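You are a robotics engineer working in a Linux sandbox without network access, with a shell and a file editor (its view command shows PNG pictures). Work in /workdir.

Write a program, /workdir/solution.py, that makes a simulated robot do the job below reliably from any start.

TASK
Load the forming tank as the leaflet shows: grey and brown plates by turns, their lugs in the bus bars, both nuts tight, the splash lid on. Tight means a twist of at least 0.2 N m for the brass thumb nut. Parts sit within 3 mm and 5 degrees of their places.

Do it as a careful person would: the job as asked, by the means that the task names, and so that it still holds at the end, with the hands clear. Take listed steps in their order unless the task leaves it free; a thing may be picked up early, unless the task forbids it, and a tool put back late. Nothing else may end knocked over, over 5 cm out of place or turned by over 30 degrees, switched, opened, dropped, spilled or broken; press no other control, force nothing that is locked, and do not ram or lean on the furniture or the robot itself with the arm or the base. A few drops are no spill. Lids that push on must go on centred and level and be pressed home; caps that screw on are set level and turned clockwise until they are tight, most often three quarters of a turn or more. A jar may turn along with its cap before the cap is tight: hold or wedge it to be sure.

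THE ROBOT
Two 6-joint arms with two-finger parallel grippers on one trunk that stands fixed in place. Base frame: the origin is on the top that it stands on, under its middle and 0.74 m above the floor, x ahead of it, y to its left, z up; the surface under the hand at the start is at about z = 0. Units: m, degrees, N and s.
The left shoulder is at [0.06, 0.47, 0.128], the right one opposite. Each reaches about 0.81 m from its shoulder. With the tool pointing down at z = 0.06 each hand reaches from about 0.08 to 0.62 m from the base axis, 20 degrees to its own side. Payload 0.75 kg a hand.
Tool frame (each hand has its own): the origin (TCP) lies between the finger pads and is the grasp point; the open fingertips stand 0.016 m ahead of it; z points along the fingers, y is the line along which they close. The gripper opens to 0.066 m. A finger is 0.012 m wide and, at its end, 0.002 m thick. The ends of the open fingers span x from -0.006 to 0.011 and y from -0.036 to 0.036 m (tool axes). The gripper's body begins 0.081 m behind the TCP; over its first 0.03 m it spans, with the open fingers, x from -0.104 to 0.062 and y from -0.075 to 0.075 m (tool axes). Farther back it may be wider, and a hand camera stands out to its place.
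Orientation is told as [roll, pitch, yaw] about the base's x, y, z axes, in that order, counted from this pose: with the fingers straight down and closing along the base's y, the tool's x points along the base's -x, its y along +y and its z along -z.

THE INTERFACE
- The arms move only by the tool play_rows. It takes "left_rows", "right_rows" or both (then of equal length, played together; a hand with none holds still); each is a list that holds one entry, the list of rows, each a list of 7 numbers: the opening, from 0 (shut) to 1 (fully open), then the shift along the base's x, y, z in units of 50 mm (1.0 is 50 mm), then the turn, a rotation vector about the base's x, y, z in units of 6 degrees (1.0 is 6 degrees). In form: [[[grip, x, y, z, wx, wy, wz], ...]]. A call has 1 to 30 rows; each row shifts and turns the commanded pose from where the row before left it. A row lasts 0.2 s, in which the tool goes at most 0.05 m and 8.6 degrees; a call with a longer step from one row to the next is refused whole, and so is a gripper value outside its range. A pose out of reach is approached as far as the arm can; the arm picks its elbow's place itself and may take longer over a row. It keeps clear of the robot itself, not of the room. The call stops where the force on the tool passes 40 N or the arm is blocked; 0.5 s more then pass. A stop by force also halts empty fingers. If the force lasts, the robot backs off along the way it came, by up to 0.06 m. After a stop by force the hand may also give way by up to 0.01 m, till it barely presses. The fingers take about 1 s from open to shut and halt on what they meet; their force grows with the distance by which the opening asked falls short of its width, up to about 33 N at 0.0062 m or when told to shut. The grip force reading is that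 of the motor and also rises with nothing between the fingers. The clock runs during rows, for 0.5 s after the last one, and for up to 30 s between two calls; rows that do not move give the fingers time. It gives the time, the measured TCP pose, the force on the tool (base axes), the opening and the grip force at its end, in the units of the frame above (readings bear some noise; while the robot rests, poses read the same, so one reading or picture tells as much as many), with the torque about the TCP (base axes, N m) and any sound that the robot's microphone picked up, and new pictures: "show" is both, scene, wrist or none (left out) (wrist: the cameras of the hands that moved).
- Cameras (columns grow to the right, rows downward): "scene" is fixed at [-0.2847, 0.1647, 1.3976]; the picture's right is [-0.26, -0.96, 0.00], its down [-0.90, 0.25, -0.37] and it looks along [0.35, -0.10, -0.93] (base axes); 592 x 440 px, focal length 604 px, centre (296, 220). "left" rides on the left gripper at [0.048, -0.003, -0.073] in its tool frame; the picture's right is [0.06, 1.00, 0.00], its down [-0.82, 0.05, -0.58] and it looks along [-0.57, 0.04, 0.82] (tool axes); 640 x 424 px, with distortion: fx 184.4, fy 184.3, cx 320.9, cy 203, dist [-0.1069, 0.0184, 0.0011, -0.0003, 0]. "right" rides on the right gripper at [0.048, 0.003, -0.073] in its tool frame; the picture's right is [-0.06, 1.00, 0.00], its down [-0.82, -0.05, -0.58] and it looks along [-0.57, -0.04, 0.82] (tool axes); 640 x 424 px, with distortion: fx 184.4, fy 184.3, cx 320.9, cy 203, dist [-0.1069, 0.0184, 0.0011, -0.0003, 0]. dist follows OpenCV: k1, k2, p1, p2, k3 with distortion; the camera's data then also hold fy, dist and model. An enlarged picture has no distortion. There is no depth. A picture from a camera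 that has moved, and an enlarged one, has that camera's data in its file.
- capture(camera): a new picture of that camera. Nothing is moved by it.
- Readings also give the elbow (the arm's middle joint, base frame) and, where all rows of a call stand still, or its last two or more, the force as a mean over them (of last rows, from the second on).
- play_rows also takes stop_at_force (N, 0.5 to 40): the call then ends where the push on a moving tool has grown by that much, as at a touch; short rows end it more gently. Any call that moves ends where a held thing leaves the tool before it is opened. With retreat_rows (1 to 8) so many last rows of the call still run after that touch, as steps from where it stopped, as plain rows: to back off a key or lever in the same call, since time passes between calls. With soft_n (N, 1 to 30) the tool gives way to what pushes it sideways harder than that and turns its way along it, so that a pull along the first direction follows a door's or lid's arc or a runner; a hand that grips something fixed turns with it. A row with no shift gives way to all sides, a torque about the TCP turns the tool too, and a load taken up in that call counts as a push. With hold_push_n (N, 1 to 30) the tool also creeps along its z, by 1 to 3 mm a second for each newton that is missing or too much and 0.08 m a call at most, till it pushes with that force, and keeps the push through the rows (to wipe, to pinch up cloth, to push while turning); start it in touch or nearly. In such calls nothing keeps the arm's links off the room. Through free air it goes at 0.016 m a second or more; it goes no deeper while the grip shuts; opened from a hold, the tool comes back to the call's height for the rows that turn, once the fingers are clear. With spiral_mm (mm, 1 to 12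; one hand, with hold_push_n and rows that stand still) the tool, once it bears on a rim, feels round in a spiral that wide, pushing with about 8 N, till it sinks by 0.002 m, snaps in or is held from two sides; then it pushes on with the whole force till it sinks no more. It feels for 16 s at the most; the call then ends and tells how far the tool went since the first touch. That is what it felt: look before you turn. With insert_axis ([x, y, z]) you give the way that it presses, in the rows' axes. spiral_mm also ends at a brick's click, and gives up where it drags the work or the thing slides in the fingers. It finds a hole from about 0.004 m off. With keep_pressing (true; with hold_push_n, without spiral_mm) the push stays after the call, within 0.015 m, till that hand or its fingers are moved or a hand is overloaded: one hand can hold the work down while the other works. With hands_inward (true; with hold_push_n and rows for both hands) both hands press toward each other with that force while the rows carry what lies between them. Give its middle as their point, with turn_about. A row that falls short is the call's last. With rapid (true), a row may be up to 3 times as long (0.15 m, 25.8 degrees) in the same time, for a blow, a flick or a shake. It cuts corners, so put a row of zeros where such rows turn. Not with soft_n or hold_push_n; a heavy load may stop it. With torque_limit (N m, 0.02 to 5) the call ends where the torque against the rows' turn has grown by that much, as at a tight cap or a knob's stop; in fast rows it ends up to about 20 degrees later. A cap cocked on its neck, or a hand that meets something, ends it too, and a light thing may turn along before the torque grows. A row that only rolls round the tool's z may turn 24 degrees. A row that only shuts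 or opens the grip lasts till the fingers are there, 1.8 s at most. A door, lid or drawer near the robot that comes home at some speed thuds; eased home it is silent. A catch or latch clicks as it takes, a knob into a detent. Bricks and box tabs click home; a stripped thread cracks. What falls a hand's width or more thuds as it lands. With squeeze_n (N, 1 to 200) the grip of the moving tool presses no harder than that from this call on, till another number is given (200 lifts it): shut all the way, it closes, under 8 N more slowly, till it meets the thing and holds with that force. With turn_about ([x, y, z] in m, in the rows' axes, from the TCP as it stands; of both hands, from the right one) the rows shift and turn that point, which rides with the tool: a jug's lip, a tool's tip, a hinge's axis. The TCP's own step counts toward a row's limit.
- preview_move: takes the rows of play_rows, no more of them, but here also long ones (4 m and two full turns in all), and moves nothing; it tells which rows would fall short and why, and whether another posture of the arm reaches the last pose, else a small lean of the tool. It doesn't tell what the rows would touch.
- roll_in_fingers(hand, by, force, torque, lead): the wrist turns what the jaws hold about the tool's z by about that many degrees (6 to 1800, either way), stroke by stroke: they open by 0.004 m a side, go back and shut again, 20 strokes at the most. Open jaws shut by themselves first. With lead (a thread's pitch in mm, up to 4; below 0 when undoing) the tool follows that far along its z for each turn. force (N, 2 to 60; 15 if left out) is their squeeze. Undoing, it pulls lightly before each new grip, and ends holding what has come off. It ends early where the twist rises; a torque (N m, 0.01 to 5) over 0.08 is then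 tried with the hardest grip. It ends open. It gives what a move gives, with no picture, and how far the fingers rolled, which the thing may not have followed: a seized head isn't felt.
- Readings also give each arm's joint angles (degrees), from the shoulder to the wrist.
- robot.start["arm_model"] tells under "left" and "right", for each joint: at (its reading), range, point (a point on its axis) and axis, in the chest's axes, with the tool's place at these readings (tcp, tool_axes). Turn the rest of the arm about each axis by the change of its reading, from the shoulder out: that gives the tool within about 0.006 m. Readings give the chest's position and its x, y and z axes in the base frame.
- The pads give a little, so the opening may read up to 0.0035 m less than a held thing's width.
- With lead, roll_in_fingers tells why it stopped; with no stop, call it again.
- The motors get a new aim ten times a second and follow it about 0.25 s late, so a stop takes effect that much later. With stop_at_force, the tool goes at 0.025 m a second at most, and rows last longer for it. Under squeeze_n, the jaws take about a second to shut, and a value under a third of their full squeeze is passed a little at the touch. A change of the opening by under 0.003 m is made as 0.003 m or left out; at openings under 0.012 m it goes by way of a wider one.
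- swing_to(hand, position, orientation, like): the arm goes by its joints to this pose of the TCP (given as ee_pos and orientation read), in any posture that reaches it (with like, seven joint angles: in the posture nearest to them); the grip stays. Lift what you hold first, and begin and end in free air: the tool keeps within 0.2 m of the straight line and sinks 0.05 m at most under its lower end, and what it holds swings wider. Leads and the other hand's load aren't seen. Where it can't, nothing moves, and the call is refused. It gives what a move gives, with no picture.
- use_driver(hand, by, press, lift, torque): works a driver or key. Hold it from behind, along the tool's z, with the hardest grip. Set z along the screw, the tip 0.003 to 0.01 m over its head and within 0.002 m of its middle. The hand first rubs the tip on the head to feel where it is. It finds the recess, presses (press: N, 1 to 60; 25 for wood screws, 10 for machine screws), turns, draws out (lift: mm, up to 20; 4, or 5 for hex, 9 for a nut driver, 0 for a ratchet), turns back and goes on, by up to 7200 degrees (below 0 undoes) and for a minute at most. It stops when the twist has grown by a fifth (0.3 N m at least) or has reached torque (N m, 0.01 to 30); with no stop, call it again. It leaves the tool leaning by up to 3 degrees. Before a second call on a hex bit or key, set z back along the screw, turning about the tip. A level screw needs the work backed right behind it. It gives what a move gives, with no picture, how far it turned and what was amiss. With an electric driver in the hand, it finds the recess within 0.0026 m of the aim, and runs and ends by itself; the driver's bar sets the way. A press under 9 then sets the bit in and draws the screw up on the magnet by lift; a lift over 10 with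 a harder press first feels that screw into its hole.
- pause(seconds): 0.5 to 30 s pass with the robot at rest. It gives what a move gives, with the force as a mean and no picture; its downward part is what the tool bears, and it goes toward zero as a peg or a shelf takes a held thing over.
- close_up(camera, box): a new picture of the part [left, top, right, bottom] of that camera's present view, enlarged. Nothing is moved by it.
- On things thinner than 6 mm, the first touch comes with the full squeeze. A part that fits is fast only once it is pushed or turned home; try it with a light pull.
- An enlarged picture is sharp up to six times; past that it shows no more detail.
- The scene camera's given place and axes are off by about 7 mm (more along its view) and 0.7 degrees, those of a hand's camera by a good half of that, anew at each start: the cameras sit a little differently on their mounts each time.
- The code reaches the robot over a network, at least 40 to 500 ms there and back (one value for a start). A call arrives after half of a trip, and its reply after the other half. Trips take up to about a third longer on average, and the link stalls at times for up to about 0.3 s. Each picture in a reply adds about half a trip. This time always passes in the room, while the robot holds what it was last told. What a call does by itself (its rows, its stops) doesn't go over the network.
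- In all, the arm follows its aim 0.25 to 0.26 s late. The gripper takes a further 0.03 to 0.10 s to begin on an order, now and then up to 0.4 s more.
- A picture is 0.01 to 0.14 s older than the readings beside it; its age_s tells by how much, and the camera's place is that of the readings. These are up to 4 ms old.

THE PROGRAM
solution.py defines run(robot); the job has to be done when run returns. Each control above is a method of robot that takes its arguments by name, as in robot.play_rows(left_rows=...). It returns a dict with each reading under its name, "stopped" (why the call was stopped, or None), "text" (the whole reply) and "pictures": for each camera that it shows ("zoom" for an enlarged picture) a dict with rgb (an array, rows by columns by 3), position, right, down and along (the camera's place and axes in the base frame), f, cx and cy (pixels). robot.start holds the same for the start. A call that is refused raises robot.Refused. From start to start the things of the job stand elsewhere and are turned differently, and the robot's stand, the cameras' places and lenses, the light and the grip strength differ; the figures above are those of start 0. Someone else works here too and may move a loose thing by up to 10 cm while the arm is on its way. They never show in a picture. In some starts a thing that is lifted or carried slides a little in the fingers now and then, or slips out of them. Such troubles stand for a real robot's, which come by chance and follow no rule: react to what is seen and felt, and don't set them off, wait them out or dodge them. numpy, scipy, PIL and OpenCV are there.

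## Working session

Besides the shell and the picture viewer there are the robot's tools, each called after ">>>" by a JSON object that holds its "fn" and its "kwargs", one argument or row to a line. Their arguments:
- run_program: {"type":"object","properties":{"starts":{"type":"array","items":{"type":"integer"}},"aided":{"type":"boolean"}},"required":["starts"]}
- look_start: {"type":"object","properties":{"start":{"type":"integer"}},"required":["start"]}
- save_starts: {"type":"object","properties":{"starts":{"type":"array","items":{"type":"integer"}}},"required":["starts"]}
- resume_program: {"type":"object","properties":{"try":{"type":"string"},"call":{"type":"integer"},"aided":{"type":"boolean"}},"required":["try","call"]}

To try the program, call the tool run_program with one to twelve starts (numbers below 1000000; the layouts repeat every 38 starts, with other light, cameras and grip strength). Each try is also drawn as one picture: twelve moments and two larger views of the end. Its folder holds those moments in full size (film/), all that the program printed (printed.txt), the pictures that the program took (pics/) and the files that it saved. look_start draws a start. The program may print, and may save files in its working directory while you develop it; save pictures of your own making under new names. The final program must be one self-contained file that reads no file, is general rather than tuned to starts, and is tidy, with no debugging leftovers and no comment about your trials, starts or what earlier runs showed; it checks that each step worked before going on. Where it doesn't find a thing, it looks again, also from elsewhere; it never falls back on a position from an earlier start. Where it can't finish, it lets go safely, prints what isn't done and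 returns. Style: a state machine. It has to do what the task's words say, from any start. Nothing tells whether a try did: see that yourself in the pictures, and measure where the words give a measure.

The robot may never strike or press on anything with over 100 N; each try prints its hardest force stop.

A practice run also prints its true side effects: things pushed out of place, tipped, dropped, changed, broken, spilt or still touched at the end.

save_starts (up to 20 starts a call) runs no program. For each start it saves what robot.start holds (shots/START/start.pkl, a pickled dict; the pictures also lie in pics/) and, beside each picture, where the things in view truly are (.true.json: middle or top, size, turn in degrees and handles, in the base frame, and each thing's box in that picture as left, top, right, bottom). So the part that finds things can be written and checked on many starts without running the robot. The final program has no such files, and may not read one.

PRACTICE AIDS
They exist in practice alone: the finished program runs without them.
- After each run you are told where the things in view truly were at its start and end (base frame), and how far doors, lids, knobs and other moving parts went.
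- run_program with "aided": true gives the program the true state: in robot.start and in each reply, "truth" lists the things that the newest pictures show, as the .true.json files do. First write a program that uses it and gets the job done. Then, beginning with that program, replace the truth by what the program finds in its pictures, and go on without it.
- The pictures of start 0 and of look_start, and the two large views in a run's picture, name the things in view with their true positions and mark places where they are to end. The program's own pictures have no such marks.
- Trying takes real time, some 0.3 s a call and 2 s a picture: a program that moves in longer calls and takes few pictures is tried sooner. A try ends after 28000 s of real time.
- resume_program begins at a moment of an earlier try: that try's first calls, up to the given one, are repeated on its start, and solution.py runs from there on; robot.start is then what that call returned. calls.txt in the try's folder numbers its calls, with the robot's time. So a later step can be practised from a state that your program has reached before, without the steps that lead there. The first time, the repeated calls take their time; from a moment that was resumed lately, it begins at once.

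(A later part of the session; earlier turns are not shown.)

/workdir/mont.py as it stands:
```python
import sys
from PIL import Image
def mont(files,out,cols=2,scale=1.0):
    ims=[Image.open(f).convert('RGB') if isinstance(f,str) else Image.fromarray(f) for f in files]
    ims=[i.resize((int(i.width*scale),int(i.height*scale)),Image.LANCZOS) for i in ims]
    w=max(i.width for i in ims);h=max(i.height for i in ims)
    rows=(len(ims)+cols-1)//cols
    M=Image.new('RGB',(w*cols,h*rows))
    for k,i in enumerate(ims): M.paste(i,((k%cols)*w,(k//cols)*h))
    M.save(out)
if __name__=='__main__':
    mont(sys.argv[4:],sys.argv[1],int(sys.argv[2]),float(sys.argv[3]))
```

>>> {"fn": "run_program", "kwargs": {
  "starts": [5,7,9,16,12,14,15,17,18,20,22,30],
  "aided": true
}}

```text
start 5: the program ran to its end; ended at 817 s after 582 calls; force stops 0; side effects: none; picture: runs/018_start5/film.png
truly, at the start (base frame, m): small negative plate middle [0.305, 0.306, 0.058], turned -90.0 degrees; small negative plate middle [0.305, 0.275, 0.058], turned 90.0 degrees; small negative plate middle [0.305, 0.238, 0.058], turned -90.0 degrees; small negative plate middle [0.305, 0.204, 0.058], turned 90.0 degrees; small negative plate middle [0.305, 0.173, 0.058], turned -90.0 degrees; small positive plate middle [0.305, -0.221, 0.058], turned -90.0 degrees; small positive plate middle [0.305, -0.252, 0.058], turned 90.0 degrees; small positive plate middle [0.305, -0.289, 0.058], turned -90.0 degrees; small positive plate middle [0.305, -0.323, 0.058], turned 90.0 degrees; red bus bar middle [0.095, -0.251, 0.008], turned 116.0 degrees; blue bus bar middle [0.102, 0.132, 0.008], turned 85.0 degrees; splash lid middle [0.162, 0.01, 0.02], turned 93.0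 degrees; brass thumb nut middle [0.22, -0.475, 0.008], turned 72.0 degrees; brass thumb nut middle [0.214, -0.357, 0.008], turned -175.0 degrees; tank leaflet middle [0.516, -0.017, 0.133], turned -100.0 degrees
truly, at the end (base frame, m): small negative plate middle [0.311, 0.011, 0.06], turned -90.0 degrees; small negative plate middle [0.309, 0.043, 0.06], turned -90.0 degrees; small negative plate middle [0.31, -0.021, 0.06], turned -90.0 degrees; small negative plate middle [0.31, -0.053, 0.06], turned -90.0 degrees; small negative plate middle [0.31, -0.084, 0.06], turned -90.0 degrees; small positive plate middle [0.309, -0.037, 0.06], turned 90.0 degrees; small positive plate middle [0.309, -0.005, 0.06], turned 90.0 degrees; small positive plate middle [0.309, -0.068, 0.06], turned 90.0 degrees; small positive plate middle [0.311, 0.028, 0.06], turned 90.0 degrees; red bus bar middle [0.283, -0.021, 0.111], turned 90.0 degrees; blue bus bar middle [0.338, -0.02, 0.111], turned 90.0 degrees; splash lid middle [0.31, -0.019, 0.112], turned 90.0 degrees; brass thumb nut middle [0.283, -0.111, 0.126], turned 109.0 degrees; brass thumb nut middle [0.337, 0.071, 0.126], turned -72.0 degrees; tank leaflet middle [0.516, -0.017, 0.133], turned -100.0 degrees
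[273 382s] SLID 0.51 0.76 [16.7 -0.2  1.2 -0.   0.2 -0. ]
[441 615s] Trouble: the fingers do not get down to the brass nut
[449 627s] Trouble: the fingers do not get down to the brass nut
real 1332 s, in calls 1175 s, cpu 95 s, calls 582, cal [313.05 -22.79  -0.49   0.19   0.14  -0.43   0.7   -1.43   1.84  -0.21   0.57  -0.95  -1.77   1.81   2.46]

start 7: the program ran to its end; ended at 241 s after 231 calls; force stops 0; side effects: ft neg is still touched; picture: runs/018_start7/film.png
truly, at the start (base frame, m): small negative plate middle [0.305, 0.356, 0.058], turned -90.0 degrees; small negative plate middle [0.305, 0.325, 0.058], turned 90.0 degrees; small negative plate middle [0.305, 0.288, 0.058], turned -90.0 degrees; small negative plate middle [0.305, 0.254, 0.058], turned 90.0 degrees; small negative plate middle [0.305, 0.223, 0.058], turned -90.0 degrees; small positive plate middle [0.305, -0.171, 0.058], turned -90.0 degrees; small positive plate middle [0.305, -0.202, 0.058], turned 90.0 degrees; small positive plate middle [0.305, -0.239, 0.058], turned -90.0 degrees; small positive plate middle [0.305, -0.273, 0.058], turned 90.0 degrees; red bus bar middle [0.124, -0.222, 0.008], turned 45.0 degrees; blue bus bar middle [0.062, 0.254, 0.008], turned 149.0 degrees; splash lid middle [0.162, 0.05, 0.02], turned -60.0 degrees; brass thumb nut middle [0.32, -0.346, 0.008], turned -143.0 degrees; brass thumb nut middle [0.304, -0.411, 0.008], turned -69.0 degrees; tank leaflet middle [0.558, -0.069, 0.133], turned -101.0 degrees
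truly, at the end (base frame, m): small negative plate middle [0.301, -0.035, 0.155], turned -89.0 degrees; small negative plate middle [0.305, 0.325, 0.058], turned 90.0 degrees; small negative plate middle [0.305, 0.288, 0.058], turned -90.0 degrees; small negative plate middle [0.305, 0.254, 0.058], turned 90.0 degrees; small negative plate middle [0.305, 0.223, 0.058], turned -90.0 degrees; small positive plate middle [0.305, -0.171, 0.058], turned -90.0 degrees; small positive plate middle [0.305, -0.202, 0.058], turned 90.0 degrees; small positive plate middle [0.305, -0.239, 0.058], turned -90.0 degrees; small positive plate middle [0.305, -0.273, 0.058], turned 90.0 degrees; red bus bar middle [0.124, -0.222, 0.008], turned 45.0 degrees; blue bus bar middle [0.062, 0.254, 0.008], turned 149.0 degrees; splash lid middle [0.162, 0.05, 0.02], turned -60.0 degrees; brass thumb nut middle [0.32, -0.346, 0.008], turned -143.0 degrees; brass thumb nut middle [0.304, -0.411, 0.008], turned -69.0 degrees; tank leaflet middle [0.558, -0.069, 0.133], turned -101.0 degrees
[26 47s] SLID 0.56 0.63 [ 7.8 -0.1 -5.8  0.   0.9 -0.8]
[64 84s] Trouble: the grey plate does not go in
[102 120s] Trouble: the grey plate does not go in
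[141 157s] Trouble: the grey plate does not go in
[176 190s] Trouble: the grey plate does not go in
[231 240s] Trouble: the grey plate does not go in
real 560 s, in calls 442 s, cpu 65 s, calls 231, cal [295.8   20.65  -2.01   1.71  -0.53   0.66   1.81  -1.09   3.15   2.93   0.86  -2.03   2.71   2.48   3.18]

start 9: the program ran to its end; ended at 956 s after 751 calls; force stops 0; side effects: none; picture: runs/018_start9/film.png
truly, at the start (base frame, m): small negative plate middle [0.305, 0.356, 0.058], turned -90.0 degrees; small negative plate middle [0.305, 0.325, 0.058], turned 90.0 degrees; small negative plate middle [0.305, 0.288, 0.058], turned -90.0 degrees; small negative plate middle [0.305, 0.254, 0.058], turned 90.0 degrees; small negative plate middle [0.305, 0.223, 0.058], turned -90.0 degrees; small positive plate middle [0.305, -0.171, 0.058], turned -90.0 degrees; small positive plate middle [0.305, -0.202, 0.058], turned 90.0 degrees; small positive plate middle [0.305, -0.239, 0.058], turned -90.0 degrees; small positive plate middle [0.305, -0.273, 0.058], turned 90.0 degrees; red bus bar middle [0.123, -0.169, 0.008], turned 122.0 degrees; blue bus bar middle [0.091, 0.221, 0.008], turned -122.0 degrees; splash lid middle [0.219, 0.119, 0.02], turned -94.0 degrees; brass thumb nut middle [0.289, -0.345, 0.008], turned 38.0 degrees; brass thumb nut middle [0.45, -0.361, 0.008], turned -103.0 degrees; tank leaflet middle [0.544, -0.032, 0.133], turned -85.0 degrees
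truly, at the end (base frame, m): small negative plate middle [0.311, -0.034, 0.06], turned -90.0 degrees; small negative plate middle [0.31, 0.094, 0.06], turned -90.0 degrees; small negative plate middle [0.309, -0.003, 0.06], turned -90.0 degrees; small negative plate middle [0.311, 0.061, 0.06], turned -90.0 degrees; small negative plate middle [0.311, 0.029, 0.06], turned -90.0 degrees; small positive plate middle [0.309, 0.014, 0.06], turned 90.0 degrees; small positive plate middle [0.311, 0.045, 0.06], turned 90.0 degrees; small positive plate middle [0.31, -0.018, 0.06], turned 90.0 degrees; small positive plate middle [0.31, 0.078, 0.06], turned 90.0 degrees; red bus bar middle [0.283, 0.03, 0.111], turned 90.0 degrees; blue bus bar middle [0.338, 0.029, 0.111], turned -90.0 degrees; splash lid middle [0.31, 0.029, 0.112], turned 90.0 degrees; brass thumb nut middle [0.283, -0.061, 0.126], turned 108.0 degrees; brass thumb nut middle [0.337, 0.121, 0.126], turned -71.0 degrees; tank leaflet middle [0.544, -0.032, 0.133], turned -85.0 degrees
  STOPPED 210 play_rows stopped in row 4 (right hand): the held thing left the tool; the commanded pose is now the measured one
[210 298s] Trouble: the brown plate does not come up
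[214 306s] The slots [np.float64(0.59), np.float64(0.44), np.float64(0.57)] [  -6. -198.    5.] [ 0. -0. -1.]
[368 479s] Trouble: the red bar does not go in
[438 536s] Trouble: the red bar does not go in
[614 760s] SLID 0.7 0.75 [-0.4  0.1 -2.2 -0.1  5.7  0. ]
real 1591 s, in calls 1387 s, cpu 141 s, calls 751, cal [312.16  27.69  -0.31   0.01  -0.23   0.23   0.86  -1.56   1.05   0.15   0.11  -0.57  -2.06   1.27   3.6 ]

start 16: the program ran to its end; ended at 250 s after 148 calls; force stops 0; side effects: none; picture: runs/018_start16/film.png
truly, at the start (base frame, m): small negative plate middle [0.305, 0.256, 0.058], turned -90.0 degrees; small negative plate middle [0.305, 0.225, 0.058], turned 90.0 degrees; small negative plate middle [0.305, 0.188, 0.058], turned -90.0 degrees; small negative plate middle [0.305, 0.154, 0.058], turned 90.0 degrees; small negative plate middle [0.305, 0.123, 0.058], turned -90.0 degrees; small positive plate middle [0.305, -0.271, 0.058], turned -90.0 degrees; small positive plate middle [0.305, -0.302, 0.058], turned 90.0 degrees; small positive plate middle [0.305, -0.339, 0.058], turned -90.0 degrees; small positive plate middle [0.305, -0.373, 0.058], turned 90.0 degrees; red bus bar middle [0.087, -0.193, 0.008], turned -59.0 degrees; blue bus bar middle [0.151, 0.174, 0.008], turned 68.0 degrees; splash lid middle [0.194, -0.027, 0.02], turned -98.0 degrees; brass thumb nut middle [0.275, -0.528, 0.008], turned 37.0 degrees; brass thumb nut middle [0.393, -0.452, 0.008], turned 138.0 degrees
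truly, at the end (base frame, m): small negative plate middle [0.305, 0.256, 0.058], turned -90.0 degrees; small negative plate middle [0.305, 0.225, 0.058], turned 90.0 degrees; small negative plate middle [0.31, -0.102, 0.06], turned -90.0 degrees; small negative plate middle [0.309, -0.134, 0.06], turned 90.0 degrees; small negative plate middle [0.305, 0.12, 0.058], turned -90.0 degrees; small positive plate middle [0.305, -0.271, 0.058], turned -90.0 degrees; small positive plate middle [0.305, -0.302, 0.058], turned 90.0 degrees; small positive plate middle [0.305, -0.339, 0.058], turned -90.0 degrees; small positive plate middle [0.305, -0.373, 0.058], turned 90.0 degrees; red bus bar middle [0.087, -0.193, 0.008], turned -59.0 degrees; blue bus bar middle [0.151, 0.174, 0.008], turned 68.0 degrees; splash lid middle [0.194, -0.027, 0.02], turned -98.0 degrees; brass thumb nut middle [0.275, -0.528, 0.008], turned 37.0 degrees; brass thumb nut middle [0.393, -0.452, 0.008], turned 138.0 degrees; tank leaflet middle [0.605, -0.001, 0.133], turned -94.0 degrees
[119 189s] Trouble: the grip on the grey plate has missed
[127 205s] Trouble: the grip on the grey plate has missed
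[134 221s] Trouble: the grip on the grey plate has missed
[141 236s] Trouble: the grip on the grey plate has missed
[148 250s] Trouble: the grip on the grey plate has missed
real 424 s, in calls 291 s, cpu 65 s, calls 148, cal [312.51 -71.43   0.38  -2.65  -0.63   0.32   7.73  -0.48   1.1    0.2    0.19  -0.42  -0.96  -0.4    2.32]

start 12: the program ran to its end; ended at 914 s after 559 calls; force stops 0; side effects: none; picture: runs/018_start12/film.png
truly, at the start (base frame, m): small negative plate middle [0.305, 0.356, 0.058], turned -90.0 degrees; small negative plate middle [0.305, 0.325, 0.058], turned 90.0 degrees; small negative plate middle [0.305, 0.288, 0.058], turned -90.0 degrees; small negative plate middle [0.305, 0.254, 0.058], turned 90.0 degrees; small negative plate middle [0.305, 0.223, 0.058], turned -90.0 degrees; small positive plate middle [0.305, -0.171, 0.058], turned -90.0 degrees; small positive plate middle [0.305, -0.202, 0.058], turned 90.0 degrees; small positive plate middle [0.305, -0.239, 0.058], turned -90.0 degrees; small positive plate middle [0.305, -0.273, 0.058], turned 90.0 degrees; red bus bar middle [0.14, -0.187, 0.008], turned -74.0 degrees; blue bus bar middle [0.02, 0.162, 0.008], turned -127.0 degrees; splash lid middle [0.187, 0.03, 0.02], turned -73.0 degrees; brass thumb nut middle [0.214, -0.318, 0.008], turned -142.0 degrees; brass thumb nut middle [0.342, -0.373, 0.008], turned 70.0 degrees; tank leaflet middle [0.587, 0.071, 0.133], turned -83.0 degrees
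truly, at the end (base frame, m): small negative plate middle [0.31, -0.034, 0.06], turned -90.0 degrees; small negative plate middle [0.311, 0.094, 0.06], turned -90.0 degrees; small negative plate middle [0.31, -0.002, 0.06], turned -90.0 degrees; small negative plate middle [0.311, 0.061, 0.06], turned -90.0 degrees; small negative plate middle [0.311, 0.029, 0.06], turned -90.0 degrees; small positive plate middle [0.31, 0.014, 0.06], turned 90.0 degrees; small positive plate middle [0.31, 0.046, 0.06], turned 90.0 degrees; small positive plate middle [0.309, -0.018, 0.06], turned 90.0 degrees; small positive plate middle [0.31, 0.077, 0.06], turned 90.0 degrees; red bus bar middle [0.284, 0.03, 0.111], turned -90.0 degrees; blue bus bar middle [0.338, 0.029, 0.111], turned -90.0 degrees; splash lid middle [0.311, 0.029, 0.112], turned -90.0 degrees; brass thumb nut middle [0.283, -0.061, 0.126], turned -100.0 degrees; brass thumb nut middle [0.337, 0.121, 0.126], turned 83.0 degrees; tank leaflet middle [0.587, 0.071, 0.133], turned -83.0 degrees
  STOPPED 46 play_rows stopped in row 4 (left hand): the held thing left the tool; the commanded pose is now the measured one
[46 79s] Trouble: the grey plate does not come up
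[50 85s] The slots [np.float64(0.7), np.float64(0.27), 0.0] [ -5. 260.   6.] [ 0. -1.  0.]
real 1314 s, in calls 1158 s, cpu 98 s, calls 559, cal [311.33  32.56   0.3    1.28  -0.02  -0.37  -4.28   0.84   2.66   1.47   0.59  -0.67  -2.65  -0.39   3.15]

start 14: the program ran to its end; ended at 953 s after 564 calls; force stops 0; side effects: none; picture: runs/018_start14/film.png
truly, at the start (base frame, m): small negative plate middle [0.305, 0.356, 0.058], turned -90.0 degrees; small negative plate middle [0.305, 0.325, 0.058], turned 90.0 degrees; small negative plate middle [0.305, 0.288, 0.058], turned -90.0 degrees; small negative plate middle [0.305, 0.254, 0.058], turned 90.0 degrees; small negative plate middle [0.305, 0.223, 0.058], turned -90.0 degrees; small positive plate middle [0.305, -0.171, 0.058], turned -90.0 degrees; small positive plate middle [0.305, -0.202, 0.058], turned 90.0 degrees; small positive plate middle [0.305, -0.239, 0.058], turned -90.0 degrees; small positive plate middle [0.305, -0.273, 0.058], turned 90.0 degrees; red bus bar middle [0.109, -0.139, 0.008], turned 108.0 degrees; blue bus bar middle [0.18, 0.334, 0.008], turned 71.0 degrees; splash lid middle [0.197, 0.132, 0.02], turned -80.0 degrees; brass thumb nut middle [0.179, -0.371, 0.008], turned 31.0 degrees; brass thumb nut middle [0.316, -0.359, 0.008], turned -130.0 degrees; tank leaflet middle [0.539, 0.043, 0.133], turned -107.0 degrees
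truly, at the end (base frame, m): small negative plate middle [0.31, -0.034, 0.06], turned -90.0 degrees; small negative plate middle [0.311, 0.094, 0.06], turned -90.0 degrees; small negative plate middle [0.31, -0.002, 0.06], turned -90.0 degrees; small negative plate middle [0.31, 0.061, 0.06], turned -90.0 degrees; small negative plate middle [0.311, 0.03, 0.06], turned -90.0 degrees; small positive plate middle [0.31, 0.014, 0.06], turned 90.0 degrees; small positive plate middle [0.311, 0.046, 0.06], turned 90.0 degrees; small positive plate middle [0.31, -0.018, 0.06], turned 90.0 degrees; small positive plate middle [0.31, 0.078, 0.06], turned 90.0 degrees; red bus bar middle [0.283, 0.029, 0.111], turned 90.0 degrees; blue bus bar middle [0.337, 0.03, 0.111], turned -90.0 degrees; splash lid middle [0.311, 0.029, 0.112], turned -90.0 degrees; brass thumb nut middle [0.337, 0.121, 0.126], turned -114.0 degrees; brass thumb nut middle [0.283, -0.061, 0.126], turned 59.0 degrees; tank leaflet middle [0.539, 0.043, 0.133], turned -107.0 degrees
[296 488s] MOVED [-10.3 -18.8  -2.1  -0.4   0.5  -0.2]
  STOPPED 332 play_rows stopped in row 5 (right hand): the held thing left the tool; the commanded pose is now the measured one
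[332 541s] Trouble: the brass nut does not come up
  STOPPED 428 play_rows stopped in row 5 (right hand): the held thing left the tool; the commanded pose is now the measured one
[428 729s] Trouble: the right arm was stopped on its way
real 1359 s, in calls 1209 s, cpu 96 s, calls 564, cal [315.65  30.52   0.45  -2.22  -0.49   0.14   4.35  -0.05  -0.13   0.29   0.15  -0.32  -0.44  -1.71  -3.33]

start 15: the program ran to its end; ended at 945 s after 568 calls; force stops 0; side effects: none; picture: runs/018_start15/film.png
truly, at the start (base frame, m): small negative plate middle [0.255, 0.306, 0.058], turned -90.0 degrees; small negative plate middle [0.255, 0.275, 0.058], turned 90.0 degrees; small negative plate middle [0.255, 0.238, 0.058], turned -90.0 degrees; small negative plate middle [0.255, 0.204, 0.058], turned 90.0 degrees; small negative plate middle [0.255, 0.173, 0.058], turned -90.0 degrees; small positive plate middle [0.255, -0.221, 0.058], turned -90.0 degrees; small positive plate middle [0.255, -0.252, 0.058], turned 90.0 degrees; small positive plate middle [0.255, -0.289, 0.058], turned -90.0 degrees; small positive plate middle [0.255, -0.323, 0.058], turned 90.0 degrees; red bus bar middle [0.048, -0.168, 0.008], turned -61.0 degrees; blue bus bar middle [0.08, 0.239, 0.008], turned 114.0 degrees; splash lid middle [0.151, -0.08, 0.02], turned -89.0 degrees; brass thumb nut middle [0.186, -0.368, 0.008], turned -52.0 degrees; brass thumb nut middle [0.247, -0.413, 0.008], turned 133.0 degrees; tank leaflet middle [0.497, 0.039, 0.133], turned -104.0 degrees
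truly, at the end (base frame, m): small negative plate middle [0.261, -0.021, 0.06], turned -90.0 degrees; small negative plate middle [0.261, 0.044, 0.06], turned -90.0 degrees; small negative plate middle [0.261, -0.052, 0.06], turned -90.0 degrees; small negative plate middle [0.26, 0.011, 0.06], turned -90.0 degrees; small negative plate middle [0.26, -0.084, 0.06], turned -90.0 degrees; small positive plate middle [0.26, -0.036, 0.06], turned 90.0 degrees; small positive plate middle [0.26, -0.005, 0.06], turned 90.0 degrees; small positive plate middle [0.26, -0.068, 0.06], turned 90.0 degrees; small positive plate middle [0.259, 0.028, 0.06], turned 90.0 degrees; red bus bar middle [0.233, -0.02, 0.111], turned -90.0 degrees; blue bus bar middle [0.287, -0.02, 0.111], turned 90.0 degrees; splash lid middle [0.261, -0.019, 0.112], turned 90.0 degrees; brass thumb nut middle [0.233, -0.111, 0.126], turned -72.0 degrees; brass thumb nut middle [0.287, 0.071, 0.126], turned -96.0 degrees; tank leaflet middle [0.497, 0.039, 0.133], turned -104.0 degrees
[185 312s] SLID 0.65 0.71 [ 0.9  3.1 -0.9  1.3  0.2  0.2]
[194 322s] SLID 0.62 0.7 [ 0.   2.9 -0.4  1.3  0.1  0.3]
[436 716s] Trouble: the fingers do not get down to the brass nut
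real 1377 s, in calls 1216 s, cpu 99 s, calls 568, cal [257.64 -19.87   0.52  -0.49  -0.18  -0.34   0.06   2.89   1.94   0.59   0.47  -0.73  -1.46   1.01   0.65]

start 17: the program ran to its end; ended at 842 s after 580 calls; force stops 0; side effects: none; picture: runs/018_start17/film.png
truly, at the start (base frame, m): small negative plate middle [0.305, 0.356, 0.058], turned -90.0 degrees; small negative plate middle [0.305, 0.325, 0.058], turned 90.0 degrees; small negative plate middle [0.305, 0.288, 0.058], turned -90.0 degrees; small negative plate middle [0.305, 0.254, 0.058], turned 90.0 degrees; small negative plate middle [0.305, 0.223, 0.058], turned -90.0 degrees; small positive plate middle [0.305, -0.171, 0.058], turned -90.0 degrees; small positive plate middle [0.305, -0.202, 0.058], turned 90.0 degrees; small positive plate middle [0.305, -0.239, 0.058], turned -90.0 degrees; small positive plate middle [0.305, -0.273, 0.058], turned 90.0 degrees; red bus bar middle [0.092, -0.156, 0.008], turned -36.0 degrees; blue bus bar middle [0.127, 0.306, 0.008], turned -112.0 degrees; splash lid middle [0.178, 0.086, 0.02], turned -80.0 degrees; brass thumb nut middle [0.176, -0.333, 0.008], turned -110.0 degrees; brass thumb nut middle [0.349, -0.376, 0.008], turned -114.0 degrees; tank leaflet middle [0.512, 0.017, 0.133], turned -92.0 degrees
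truly, at the end (base frame, m): small negative plate middle [0.31, -0.034, 0.06], turned -90.0 degrees; small negative plate middle [0.311, 0.094, 0.06], turned -90.0 degrees; small negative plate middle [0.31, -0.003, 0.06], turned -90.0 degrees; small negative plate middle [0.311, 0.061, 0.06], turned -90.0 degrees; small negative plate middle [0.311, 0.029, 0.06], turned -90.0 degrees; small positive plate middle [0.31, 0.014, 0.06], turned 90.0 degrees; small positive plate middle [0.309, 0.046, 0.06], turned 90.0 degrees; small positive plate middle [0.311, -0.018, 0.06], turned 91.0 degrees; small positive plate middle [0.31, 0.078, 0.06], turned 90.0 degrees; red bus bar middle [0.283, 0.03, 0.111], turned -90.0 degrees; blue bus bar middle [0.337, 0.03, 0.111], turned -90.0 degrees; splash lid middle [0.31, 0.029, 0.112], turned -90.0 degrees; brass thumb nut middle [0.283, -0.061, 0.126], turned -169.0 degrees; brass thumb nut middle [0.337, 0.121, 0.126], turned -80.0 degrees; tank leaflet middle [0.512, 0.017, 0.133], turned -92.0 degrees
[324 464s] MOVED [36.9 46.5  0.7  0.   0.1  3. ]
real 1356 s, in calls 1197 s, cpu 102 s, calls 580, cal [311.98  31.29   0.25  -0.53  -0.13  -0.31   0.15   0.81   5.33   0.03   0.4   -1.32  -0.42   0.77   6.74]

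start 18: the program ran to its end; ended at 659 s after 622 calls; force stops 0; side effects: ft bar red is still touched; picture: runs/018_start18/film.png
truly, at the start (base frame, m): small negative plate middle [0.255, 0.356, 0.058], turned -90.0 degrees; small negative plate middle [0.255, 0.325, 0.058], turned 90.0 degrees; small negative plate middle [0.255, 0.288, 0.058], turned -90.0 degrees; small negative plate middle [0.255, 0.254, 0.058], turned 90.0 degrees; small negative plate middle [0.255, 0.223, 0.058], turned -90.0 degrees; small positive plate middle [0.255, -0.171, 0.058], turned -90.0 degrees; small positive plate middle [0.255, -0.202, 0.058], turned 90.0 degrees; small positive plate middle [0.255, -0.239, 0.058], turned -90.0 degrees; small positive plate middle [0.255, -0.273, 0.058], turned 90.0 degrees; red bus bar middle [0.086, -0.301, 0.008], turned -28.0 degrees; blue bus bar middle [0.023, 0.2, 0.008], turned -13.0 degrees; splash lid middle [0.162, 0.002, 0.02], turned -86.0 degrees; brass thumb nut middle [0.216, -0.34, 0.008], turned -152.0 degrees; brass thumb nut middle [0.313, -0.336, 0.008], turned -117.0 degrees; tank leaflet middle [0.522, -0.025, 0.133], turned -100.0 degrees
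truly, at the end (base frame, m): small negative plate middle [0.26, -0.034, 0.06], turned -90.0 degrees; small negative plate middle [0.26, 0.094, 0.06], turned -90.0 degrees; small negative plate middle [0.261, 0.029, 0.06], turned -90.0 degrees; small negative plate middle [0.261, 0.061, 0.06], turned -90.0 degrees; small negative plate middle [0.259, -0.002, 0.06], turned -90.0 degrees; small positive plate middle [0.26, 0.014, 0.06], turned 90.0 degrees; small positive plate middle [0.259, 0.046, 0.06], turned 90.0 degrees; small positive plate middle [0.26, -0.018, 0.06], turned 90.0 degrees; small positive plate middle [0.261, 0.077, 0.06], turned 90.0 degrees; red bus bar middle [0.235, 0.031, 0.139], turned 89.0 degrees; blue bus bar middle [0.287, 0.03, 0.111], turned -90.0 degrees; splash lid middle [0.162, 0.002, 0.02], turned -86.0 degrees; brass thumb nut middle [0.216, -0.34, 0.008], turned -152.0 degrees; brass thumb nut middle [0.313, -0.336, 0.008], turned -117.0 degrees; tank leaflet middle [0.522, -0.025, 0.133], turned -100.0 degrees
[284 384s] MOVED [21.4 -6.2 -2.4 -0.  -0.3 -0.2]
[310 418s] MOVED [ 12.2  -8.8  -2.3   0.5   0.4 179.6]
[323 434s] SLID 0.55 0.66 [-16.8  -0.3  -3.   -0.   -2.   -0.6]
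[392 490s] Trouble: the red bar does not go in
[433 520s] Trouble: the red bar does not go in
[509 577s] Trouble: the red bar does not go in
[575 625s] Trouble: the red bar does not go in
[622 659s] Trouble: the red bar does not go in
real 1304 s, in calls 1107 s, cpu 134 s, calls 622, cal [263.73  32.35   0.26  -0.32  -0.35   0.21  -0.86   0.34  -0.71  -0.42  -0.22  -0.36   1.69  -0.73  -2.27]

start 20: the program ran to its end; ended at 1189 s after 646 calls; force stops 0; side effects: none; picture: runs/018_start20/film.png
truly, at the start (base frame, m): small negative plate middle [0.305, 0.256, 0.058], turned -90.0 degrees; small negative plate middle [0.305, 0.225, 0.058], turned 90.0 degrees; small negative plate middle [0.305, 0.188, 0.058], turned -90.0 degrees; small negative plate middle [0.305, 0.154, 0.058], turned 90.0 degrees; small negative plate middle [0.305, 0.123, 0.058], turned -90.0 degrees; small positive plate middle [0.305, -0.271, 0.058], turned -90.0 degrees; small positive plate middle [0.305, -0.302, 0.058], turned 90.0 degrees; small positive plate middle [0.305, -0.339, 0.058], turned -90.0 degrees; small positive plate middle [0.305, -0.373, 0.058], turned 90.0 degrees; red bus bar middle [0.036, -0.274, 0.008], turned 136.0 degrees; blue bus bar middle [0.086, 0.189, 0.008], turned 81.0 degrees; splash lid middle [0.17, -0.028, 0.02], turned -106.0 degrees; brass thumb nut middle [0.402, -0.417, 0.008], turned -116.0 degrees; brass thumb nut middle [0.424, -0.359, 0.008], turned 163.0 degrees; tank leaflet middle [0.593, 0.023, 0.133], turned -94.0 degrees
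truly, at the end (base frame, m): small negative plate middle [0.31, -0.039, 0.06], turned -90.0 degrees; small negative plate middle [0.311, -0.006, 0.06], turned -90.0 degrees; small negative plate middle [0.311, -0.102, 0.06], turned -90.0 degrees; small negative plate middle [0.31, -0.07, 0.06], turned -90.0 degrees; small negative plate middle [0.31, -0.134, 0.06], turned -90.0 degrees; small positive plate middle [0.311, -0.086, 0.06], turned 90.0 degrees; small positive plate middle [0.31, -0.054, 0.06], turned 90.0 degrees; small positive plate middle [0.311, -0.118, 0.06], turned 90.0 degrees; small positive plate middle [0.31, -0.022, 0.06], turned 90.0 degrees; red bus bar middle [0.283, -0.07, 0.111], turned 90.0 degrees; blue bus bar middle [0.337, -0.07, 0.111], turned 90.0 degrees; splash lid middle [0.311, -0.069, 0.112], turned -90.0 degrees; brass thumb nut middle [0.337, 0.021, 0.126], turned -46.0 degrees; brass thumb nut middle [0.283, -0.161, 0.126], turned -123.0 degrees; tank leaflet middle [0.593, 0.023, 0.133], turned -94.0 degrees
[329 610s] MOVED [ -5.  -19.6  -1.3  -0.    0.   -0.6]
[332 616s] MOVED [ 3.6 20.9 -0.9  0.1 -0.   0.1]
[337 622s] MOVED [ -2.7 -19.2   1.   -0.3   0.   -0. ]
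[347 643s] SLID 0.48 0.74 [19.2 -0.2 -0.2  0.   0.2  0.4]
[375 687s] SLID 0.63 0.79 [12.7  0.2 -0.4  0.  -0.1  0.2]
real 1732 s, in calls 1543 s, cpu 125 s, calls 646, cal [304.39 -70.53   0.29  -0.53  -0.62  -0.18   0.48   2.6   -2.09   0.29   0.25  -0.49  -1.19   2.35   4.31]

start 22: the program ran to its end; ended at 828 s after 520 calls; force stops 0; side effects: none; picture: runs/018_start22/film.png
truly, at the start (base frame, m): small negative plate middle [0.255, 0.306, 0.058], turned -90.0 degrees; small negative plate middle [0.255, 0.275, 0.058], turned 90.0 degrees; small negative plate middle [0.255, 0.238, 0.058], turned -90.0 degrees; small negative plate middle [0.255, 0.204, 0.058], turned 90.0 degrees; small negative plate middle [0.255, 0.173, 0.058], turned -90.0 degrees; small positive plate middle [0.255, -0.221, 0.058], turned -90.0 degrees; small positive plate middle [0.255, -0.252, 0.058], turned 90.0 degrees; small positive plate middle [0.255, -0.289, 0.058], turned -90.0 degrees; small positive plate middle [0.255, -0.323, 0.058], turned 90.0 degrees; red bus bar middle [0.044, -0.164, 0.008], turned -125.0 degrees; blue bus bar middle [0.103, 0.205, 0.008], turned 78.0 degrees; splash lid middle [0.163, -0.065, 0.02], turned -88.0 degrees; brass thumb nut middle [0.092, -0.317, 0.008], turned -91.0 degrees; brass thumb nut middle [0.292, -0.435, 0.008], turned -128.0 degrees; tank leaflet middle [0.495, -0.138, 0.133], turned -102.0 degrees
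truly, at the end (base frame, m): small negative plate middle [0.261, 0.012, 0.06], turned -90.0 degrees; small negative plate middle [0.259, 0.044, 0.06], turned -90.0 degrees; small negative plate middle [0.261, -0.021, 0.06], turned -90.0 degrees; small negative plate middle [0.261, -0.052, 0.06], turned -90.0 degrees; small negative plate middle [0.259, -0.084, 0.06], turned -90.0 degrees; small positive plate middle [0.259, -0.005, 0.06], turned 90.0 degrees; small positive plate middle [0.259, -0.036, 0.06], turned 90.0 degrees; small positive plate middle [0.259, -0.069, 0.06], turned 90.0 degrees; small positive plate middle [0.259, 0.028, 0.06], turned 91.0 degrees; red bus bar middle [0.232, -0.02, 0.111], turned -90.0 degrees; blue bus bar middle [0.287, -0.02, 0.111], turned 90.0 degrees; splash lid middle [0.259, -0.019, 0.112], turned -90.0 degrees; brass thumb nut middle [0.233, -0.111, 0.126], turned -95.0 degrees; brass thumb nut middle [0.287, 0.071, 0.126], turned -87.0 degrees; tank leaflet middle [0.495, -0.138, 0.133], turned -102.0 degrees
[252 394s] MOVED [ -5.  -17.1  -1.1  -0.   -0.   -0.1]
[254 399s] Trouble: the blue bar is gone from where it lay
[282 438s] MOVED [-14.7 -21.   -0.3  -0.1   0.1  -0.5]
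real 1227 s, in calls 1077 s, cpu 93 s, calls 520, cal [255.16 -19.34   0.25  -0.72  -0.24   0.22   0.78   2.34   0.07  -0.36  -0.12  -0.25   1.23   1.26  -0.61]

start 30: the program ran to its end; ended at 323 s after 195 calls; force stops 0; side effects: none; picture: runs/018_start30/film.png
truly, at the start (base frame, m): small negative plate middle [0.255, 0.307, 0.058], turned -90.0 degrees; small negative plate middle [0.255, 0.275, 0.058], turned 90.0 degrees; small negative plate middle [0.255, 0.239, 0.058], turned -90.0 degrees; small negative plate middle [0.255, 0.205, 0.058], turned 90.0 degrees; small negative plate middle [0.255, 0.173, 0.058], turned -90.0 degrees; small positive plate middle [0.255, -0.22, 0.058], turned -90.0 degrees; small positive plate middle [0.255, -0.252, 0.058], turned 90.0 degrees; small positive plate middle [0.255, -0.288, 0.058], turned -90.0 degrees; small positive plate middle [0.255, -0.322, 0.058], turned 90.0 degrees; red bus bar middle [0.009, -0.178, 0.008], turned 144.0 degrees; blue bus bar middle [0.074, 0.204, 0.008], turned -38.0 degrees; splash lid middle [0.136, 0.008, 0.02], turned -80.0 degrees; brass thumb nut middle [0.166, -0.371, 0.008], turned -64.0 degrees; brass thumb nut middle [0.474, -0.248, 0.008], turned -39.0 degrees; tank leaflet middle [0.503, 0.026, 0.133], turned -93.0 degrees
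truly, at the end (base frame, m): small negative plate middle [0.26, -0.021, 0.06], turned -90.0 degrees; small negative plate middle [0.26, 0.011, 0.06], turned -90.0 degrees; small negative plate middle [0.259, -0.052, 0.06], turned -90.0 degrees; small negative plate middle [0.256, 0.206, 0.058], turned 90.0 degrees; small negative plate middle [0.261, -0.084, 0.06], turned -90.0 degrees; small positive plate middle [0.255, -0.22, 0.058], turned -90.0 degrees; small positive plate middle [0.255, -0.252, 0.058], turned 90.0 degrees; small positive plate middle [0.255, -0.288, 0.058], turned -90.0 degrees; small positive plate middle [0.255, -0.322, 0.058], turned 90.0 degrees; red bus bar middle [0.009, -0.178, 0.008], turned 144.0 degrees; blue bus bar middle [0.074, 0.204, 0.008], turned -38.0 degrees; splash lid middle [0.136, 0.008, 0.02], turned -80.0 degrees; brass thumb nut middle [0.166, -0.371, 0.008], turned -64.0 degrees; brass thumb nut middle [0.474, -0.248, 0.008], turned -39.0 degrees; tank leaflet middle [0.503, 0.026, 0.133], turned -93.0 degrees
  STOPPED 125 play_rows stopped in row 4 (left hand): the held thing left the tool; the commanded pose is now the measured one
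[125 203s] Trouble: the grey plate does not come up
[129 210s] The slots [np.float64(0.59), np.float64(0.74), np.float64(0.63)] [ -7. 191.   5.] [180.   4.  -1.]
[134 221s] Trouble: the grip on the grey plate has missed
[165 274s] Trouble: the grip on the grey plate has missed
[173 287s] Trouble: the grip on the grey plate has missed
[180 298s] Trouble: the grip on the grey plate has missed
[188 311s] Trouble: the grip on the grey plate has missed
[195 323s] Trouble: the grip on the grey plate has missed
real 469 s, in calls 367 s, cpu 47 s, calls 195, cal [266.61 -19.29   0.28  -0.46  -0.48   0.3    1.11  -1.6   -0.92  -0.25   0.53  -0.79  -0.85  -0.78  -0.26]
```

```bash
cd /workdir && head -34 runs/018_start7/log.txt | cut -c1-170; grep -v "lug_ev" runs/018_start7/fits.txt | awk '$1<=30' | grep -v "measure<find_parts\|spot<" | cut -c1-230
```

```text
[4 3s] leaflet [0.83 0.33] [ 258. -100.    0.] [81. -0.  0.]
[10 12s] grey 1.11
[10 12s] grey -0.91
[10 12s] grey 1.08
[10 12s] grey -0.89
[10 12s] grey 0.43
[16 21s] brown 0.17
[16 21s] brown 0.06
[16 21s] brown 0.21
[16 21s] brown 0.31
[16 21s] MOVE left grey plate -> grey plate in slot 9 22.9 [  0. -28.   0.] 0
[22 41s] grip 0.0016 [-0.   0.8  0.1 -0.1 -0.   0.1]
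[26 47s] SLID 0.56 0.63 [ 7.8 -0.1 -5.8  0.   0.9 -0.8]
[26 47s] miss [ 4.8 -1.4 -1.3  0.4  0.6 -1.4]
[30 51s] miss [-0.4 -0.1  0.   0.2  0.4  0. ]
[31 54s] lower 81 [-0.1 -0.1  7.  -0.8 -0.2  0.1] [ 3.2 -7.4  1.5]
[33 54s] entered [-0.4  0.4 -3.6 -0.8  0.   0.2] -3.6
[36 56s] miss [ 0.2  1.1  0.8 -0.7 -0.2  0.3]
[37 59s] lower 81 [ 4.5 -0.7  4.7 -0.7 -0.4  0.3] [ 3.1 -6.   9.5]
[39 59s] entered [ 0.  -1.6 -5.2 -1.1  2.7  0.2] -3.4
[42 62s] miss [ 0.  -2.3  0.7 -1.3  3.1  0.7]
[48 67s] miss [ 0.4  0.7 -0.2 -0.1 -0.   0. ]
[49 70s] lower 81 [ 6.6  1.7  3.5  0.  -1.   0.3] [ 2.1 -6.9  8.4]
[51 70s] entered [ 1.4  1.6 -5.3  0.2  3.   0.2] -3.3
[54 73s] miss [ 1.   2.2 -1.  -0.1  3.3  0.5]
[60 78s] miss [ 0.7  0.2 -0.4  0.1  0.2 -0. ]
[61 81s] lower 81 [ 1.8 -0.3  7.7 -0.7 -0.7 -0.2] [ 2.8 -9.7  5.6]
[63 81s] entered [ 1.6  0.2 -3.1 -0.4 -0.5 -0.3] -2.8
[64 84s] Trouble: the grey plate does not go in
[67 87s] miss [-4.6 -1.7  4.4 -0.3  0.1 -0.1]
[73 93s] miss [ 0.8 -0.6  2.4 -0.5 -0.2 -0.2]
[74 96s] lower 81 [ 4.2 -0.7  5.6 -0.4 -0.9 -0.2] [ 1.6 -3.9  8.2]
[76 96s] entered [ 1.  -0.1 -5.2 -0.   1.5 -0.2] -4.2
[79 98s] miss [ 1.3 -0.5  2.2 -0.1  1.5  0.2]
3 find_tank<run [3] [0.95] [101] x [-0.63 -0.29 -1.61  0.29  0.01 -0.15] sig [3.5 3.5 3.5 0.3 0.3 0.3] left [0.2  0.18 0.6  0.24 0.28 0.24] 0.1s
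3 find_tank<run [3] [0.59] [942] x [ 2.06 -2.86 -5.79  2.27 -0.94  1.09] sig [ 5.  5. 10.  3.  3.  2.] left [0.28 0.3  0.47 0.11 0.27 0.08] 0.3s
4 find_tank<run [4] [0.94] [101] x [ 1.86  0.61 -3.71  0.15  0.04 -0.25] sig [3.5 3.5 3.5 0.3 0.3 0.3] left [0.19 0.18 0.57 0.24 0.27 0.23] 0.1s
4 find_tank<run [4] [0.46] [880] x [ 1.73  9.93 -3.4  -0.09 -3.01 -1.37] sig [ 5.  5. 10.  3.  3.  2.] left [0.36 0.4  0.59 0.14 0.33 0.09] 0.3s
4 find_tank<run [3, 4] [0.83 0.33] [67, 87] x [-99.53  -8.08   0.28   0.08  -0.15  -8.52] sig [80.  40.   2.   0.5  0.5 10. ] left [0.98 1.44 0.85 0.49 0.32 0.57] 1.1s
6 look<find_parts [6] [0.59] [495] x [ 3.19  6.87  2.77 -0.8   0.09 -0.38] sig [8.71 3.68 4.92 0.69 0.72 0.7 ] left [1.28 0.48 0.99 0.19 0.43 0.14] 0.3s
7 look<find_parts [7] [0.56] [595] x [ 0.83 -3.75  2.39  0.58  0.24  0.18] sig [2.71 2.08 2.86 0.57 0.62 0.57] left [0.47 0.28 0.34 0.12 0.18 0.07] 0.2s
9 look<find_parts [9] [0.6] [612] x [ 0.35  3.59 -0.01 -0.2   0.01 -0.33] sig [1.85 1.75 2.32 0.52 0.55 0.51] left [0.91 0.36 0.68 0.15 0.32 0.12] 0.2s
10 look<find_parts [10] [0.5] [625] x [-0.03  0.85 -1.25 -0.42  0.05  0.21] sig [1.75 1.65 2.22 0.49 0.52 0.49] left [0.65 0.25 0.3  0.1  0.24 0.1 ] 0.4s
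12 look<find_parts [12] [0.38] [479] x [11.06  9.36  4.14 -0.   -1.21 -0.  ] sig [3.58 3.06 4.88 0.7  0.77 0.72] left [1.46 0.66 1.29 0.18 0.46 0.16] 0.5s
13 look<find_parts [13] [0.35] [569] x [ 12.73  -7.74 -13.04   0.34  -0.66  -0.56] sig [3.58 3.06 4.88 0.7  0.77 0.72] left [0.7  0.39 0.63 0.18 0.25 0.11] 0.2s
15 look<find_parts [15] [0.31] [632] x [ 3.07  2.87  1.98 -0.51 -0.81 -0.7 ] sig [2.89 2.57 4.02 0.68 0.78 0.72] left [1.23 0.44 1.07 0.19 0.46 0.15] 0.3s
16 look<find_parts [16] [0.26] [537] x [ 4.33  3.1   5.99  0.38 -0.98 -0.11] sig [2.89 2.57 4.02 0.68 0.78 0.72] left [0.84 0.35 0.47 0.14 0.31 0.14] 0.7s
19 look<fetch [19] [0.64] [595] x [ 0.4  -3.17  0.94  0.36 -0.65 -0.11] sig [1.81 1.64 2.44 0.55 0.48 0.49] left [0.21 0.14 0.2  0.11 0.17 0.07] 1.1s
19 measure<fetch [19] [0.85] [93] x [-0.08  0.45 -0.11  0.37 -0.05 -0.3 ] sig [0.7 1.  0.5 1.5 0.5 0.7] left [0.63 0.64 0.46 0.45 0.46 0.27] 0.3s
25 look<watch [25] [0.63] [1065] x [ 2.29  1.81  2.07 -0.18  0.36  0.15] sig [3.17 1.67 3.39 0.52 0.47 0.47] left [0.25 0.17 0.13 0.05 0.15 0.03] 1.0s
26 look<watch [26] [0.28] [241] x [ 2.93 -0.36  2.06  0.35 -0.26 -0.69] sig [2.76 2.59 4.01 0.69 0.78 0.72] left [1.   1.29 1.97 0.5  0.43 0.18] 0.8s
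26 measure<watch [25, 26] [0.71 0.46] [119, 167] x [ 7.38 -0.28 -0.01  0.16  0.11 -0.94] sig [2.  1.  2.5 1.2 2.5 1. ] left [0.16 0.24 0.17 0.2  0.21 0.27] 0.7s
26 measure<watch [25, 26] [0.79 0.49] [117, 148] x [ 7.85 -0.07 -5.8   0.    0.95 -0.83] sig [7.   1.   8.75 1.2  8.75 1.  ] left [0.15 0.24 0.19 0.2  0.24 0.27] 0.7s
29 look<watch [29] [0.62] [1150] x [ 0.24  0.27  0.07 -0.08  0.06 -0.01] sig [2.06 1.58 2.52 0.46 0.45 0.45] left [0.25 0.17 0.13 0.05 0.15 0.04] 1.3s
30 look<watch [30] [0.3] [291] x [ 6.81  4.34  0.49 -0.19 -0.85 -0.94] sig [2.75 2.59 4.01 0.69 0.78 0.72] left [0.78 1.07 1.25 0.2  0.38 0.09] 0.9s
30 measure<watch [29, 30] [0.73 0.4 ] [118, 167] x [ 0.61  0.16 -0.38 -0.09  0.2  -0.85] sig [2.  1.  2.5 1.2 2.5 1. ] left [0.15 0.21 0.18 0.21 0.24 0.27] 0.6s
30 measure<watch [29, 30] [0.72 0.46] [123, 166] x [ 0.52  0.17  3.1  -0.21 -0.03 -0.86] sig [7.   1.   8.75 1.2  8.75 1.  ] left [0.16 0.2  0.18 0.19 0.24 0.25] 0.7s
```

```bash
cd /workdir && for d in runs/01[78]_*; do echo $d $(grep "find_tank" $d/fits.txt | awk '{print $4}' | head -4 | tr '\n' ' ') '|' $(grep "look<find_parts" $d/fits.txt | awk '{print $4}' | tr '\n' ' ') '|' $(grep "look<" $d/fits.txt | awk '{gsub(/[][]/,"",$4); s+=$4; n++; if($4<.5)b++} END{printf "%.2f low %d/%d", s/n,b,n}'); done; python3 mont.py v/a.png 2 1 runs/018_start7/fits/000[34].jpg runs/018_start7/fits/002[56].jpg
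```

```text
runs/017_start0 [0.95] [0.6] [0.95] [0.61] | [0.58] [0.56] [0.59] [0.57] [0.54] [0.56] [0.51] [0.52] | 0.69 low 4/222
runs/017_start10 [0.95] [0.6] [0.93] [0.66] | [0.52] [0.55] [0.58] [0.47] [0.57] [0.56] [0.57] [0.57] | 0.69 low 2/179
runs/017_start11 [0.95] [0.55] [0.93] [0.61] | [0.55] [0.55] [0.56] [0.53] [0.55] [0.56] [0.52] [0.53] | 0.68 low 3/175
runs/017_start13 [0.97] [0.57] [0.97] [0.65] | [0.56] [0.53] [0.57] [0.48] [0.61] [0.6] [0.56] [0.57] | 0.69 low 2/175
runs/017_start16 [0.96] [0.6] [0.96] [0.58] | [0.62] [0.46] [0.6] [0.56] [0.56] [0.54] [0.56] [0.59] | 0.69 low 1/121
runs/017_start2 [0.96] [0.62] [0.97] [0.57] | [0.58] [0.55] [0.61] [0.52] [0.56] [0.53] [0.53] [0.54] | 0.68 low 2/177
runs/017_start21 [0.95] [0.59] [0.92] [0.6] | [0.59] [0.59] [0.6] [0.53] [0.53] [0.56] [0.54] [0.55] | 0.69 low 4/180
runs/017_start3 [0.96] [0.59] [0.96] [0.6] | [0.53] [0.57] [0.57] [0.5] [0.53] [0.56] [0.52] [0.54] | 0.67 low 3/191
runs/017_start4 [0.91] [0.62] [0.98] [0.62] | [0.57] [0.57] [0.6] [0.48] [0.55] [0.58] [0.56] [0.56] | 0.69 low 3/185
runs/017_start5 [0.97] [0.52] [0.97] [0.6] | [0.55] [0.54] [0.59] [0.47] [0.58] [0.56] [0.56] [0.55] | 0.66 low 1/55
runs/017_start7 [0.95] [0.59] [0.94] [0.58] | [0.57] [0.48] [0.63] [0.49] [0.54] [0.56] [0.53] [0.54] | 0.66 low 5/82
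runs/017_start9 [0.98] [0.6] [0.95] [0.6] | [0.58] [0.55] [0.6] [0.51] [0.52] [0.57] [0.52] [0.54] | 0.66 low 4/82
runs/018_start12 [0.96] [0.6] [0.98] [0.65] | [0.59] [0.58] [0.58] [0.52] [0.58] [0.57] [0.59] [0.57] | 0.70 low 1/183
runs/018_start14 [0.95] [0.49] [0.95] [0.61] | [0.5] [0.43] [0.55] [0.47] [0.58] [0.55] [0.56] [0.57] | 0.68 low 8/180
runs/018_start15 [0.95] [0.62] [0.97] [0.6] | [0.55] [0.56] [0.57] [0.51] [0.59] [0.56] [0.59] [0.57] | 0.70 low 2/186
runs/018_start16 [0.96] [0.51] [0.96] [0.56] | [0.38] [0.43] [0.49] [0.46] [0.57] [0.57] [0.56] [0.57] | 0.61 low 9/51
runs/018_start17 [0.96] [0.58] [0.92] [0.56] | [0.55] [0.56] [0.57] [0.46] [0.49] [0.56] [0.47] [0.51] | 0.66 low 5/193
runs/018_start18 [0.96] [0.55] [0.98] [0.64] | [0.5] [0.52] [0.54] [0.47] [0.58] [0.57] [0.58] [0.56] | 0.61 low 38/282
runs/018_start20 [0.96] [0.57] [0.98] [0.59] | [0.59] [0.53] [0.57] [0.43] [0.58] [0.56] [0.6] [0.58] | 0.70 low 4/219
runs/018_start22 [0.98] [0.62] [0.98] [0.64] | [0.6] [0.54] [0.6] [0.53] [0.59] [0.55] [0.6] [0.58] | 0.70 low 1/177
runs/018_start30 [0.96] [0.63] [0.96] [0.6] | [0.58] [0.57] [0.59] [0.49] [0.54] [0.58] [0.54] [0.54] | 0.65 low 2/63
runs/018_start5 [0.97] [0.52] [0.97] [0.6] | [0.56] [0.54] [0.59] [0.49] [0.55] [0.55] [0.55] [0.55] | 0.68 low 4/185
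runs/018_start7 [0.95] [0.59] [0.94] [0.46] | [0.59] [0.56] [0.6] [0.5] [0.38] [0.35] [0.31] [0.26] | 0.46 low 64/129
runs/018_start9 [0.98] [0.6] [0.95] [0.6] | [0.59] [0.55] [0.61] [0.45] [0.53] [0.58] [0.52] [0.54] | 0.70 low 4/280
```

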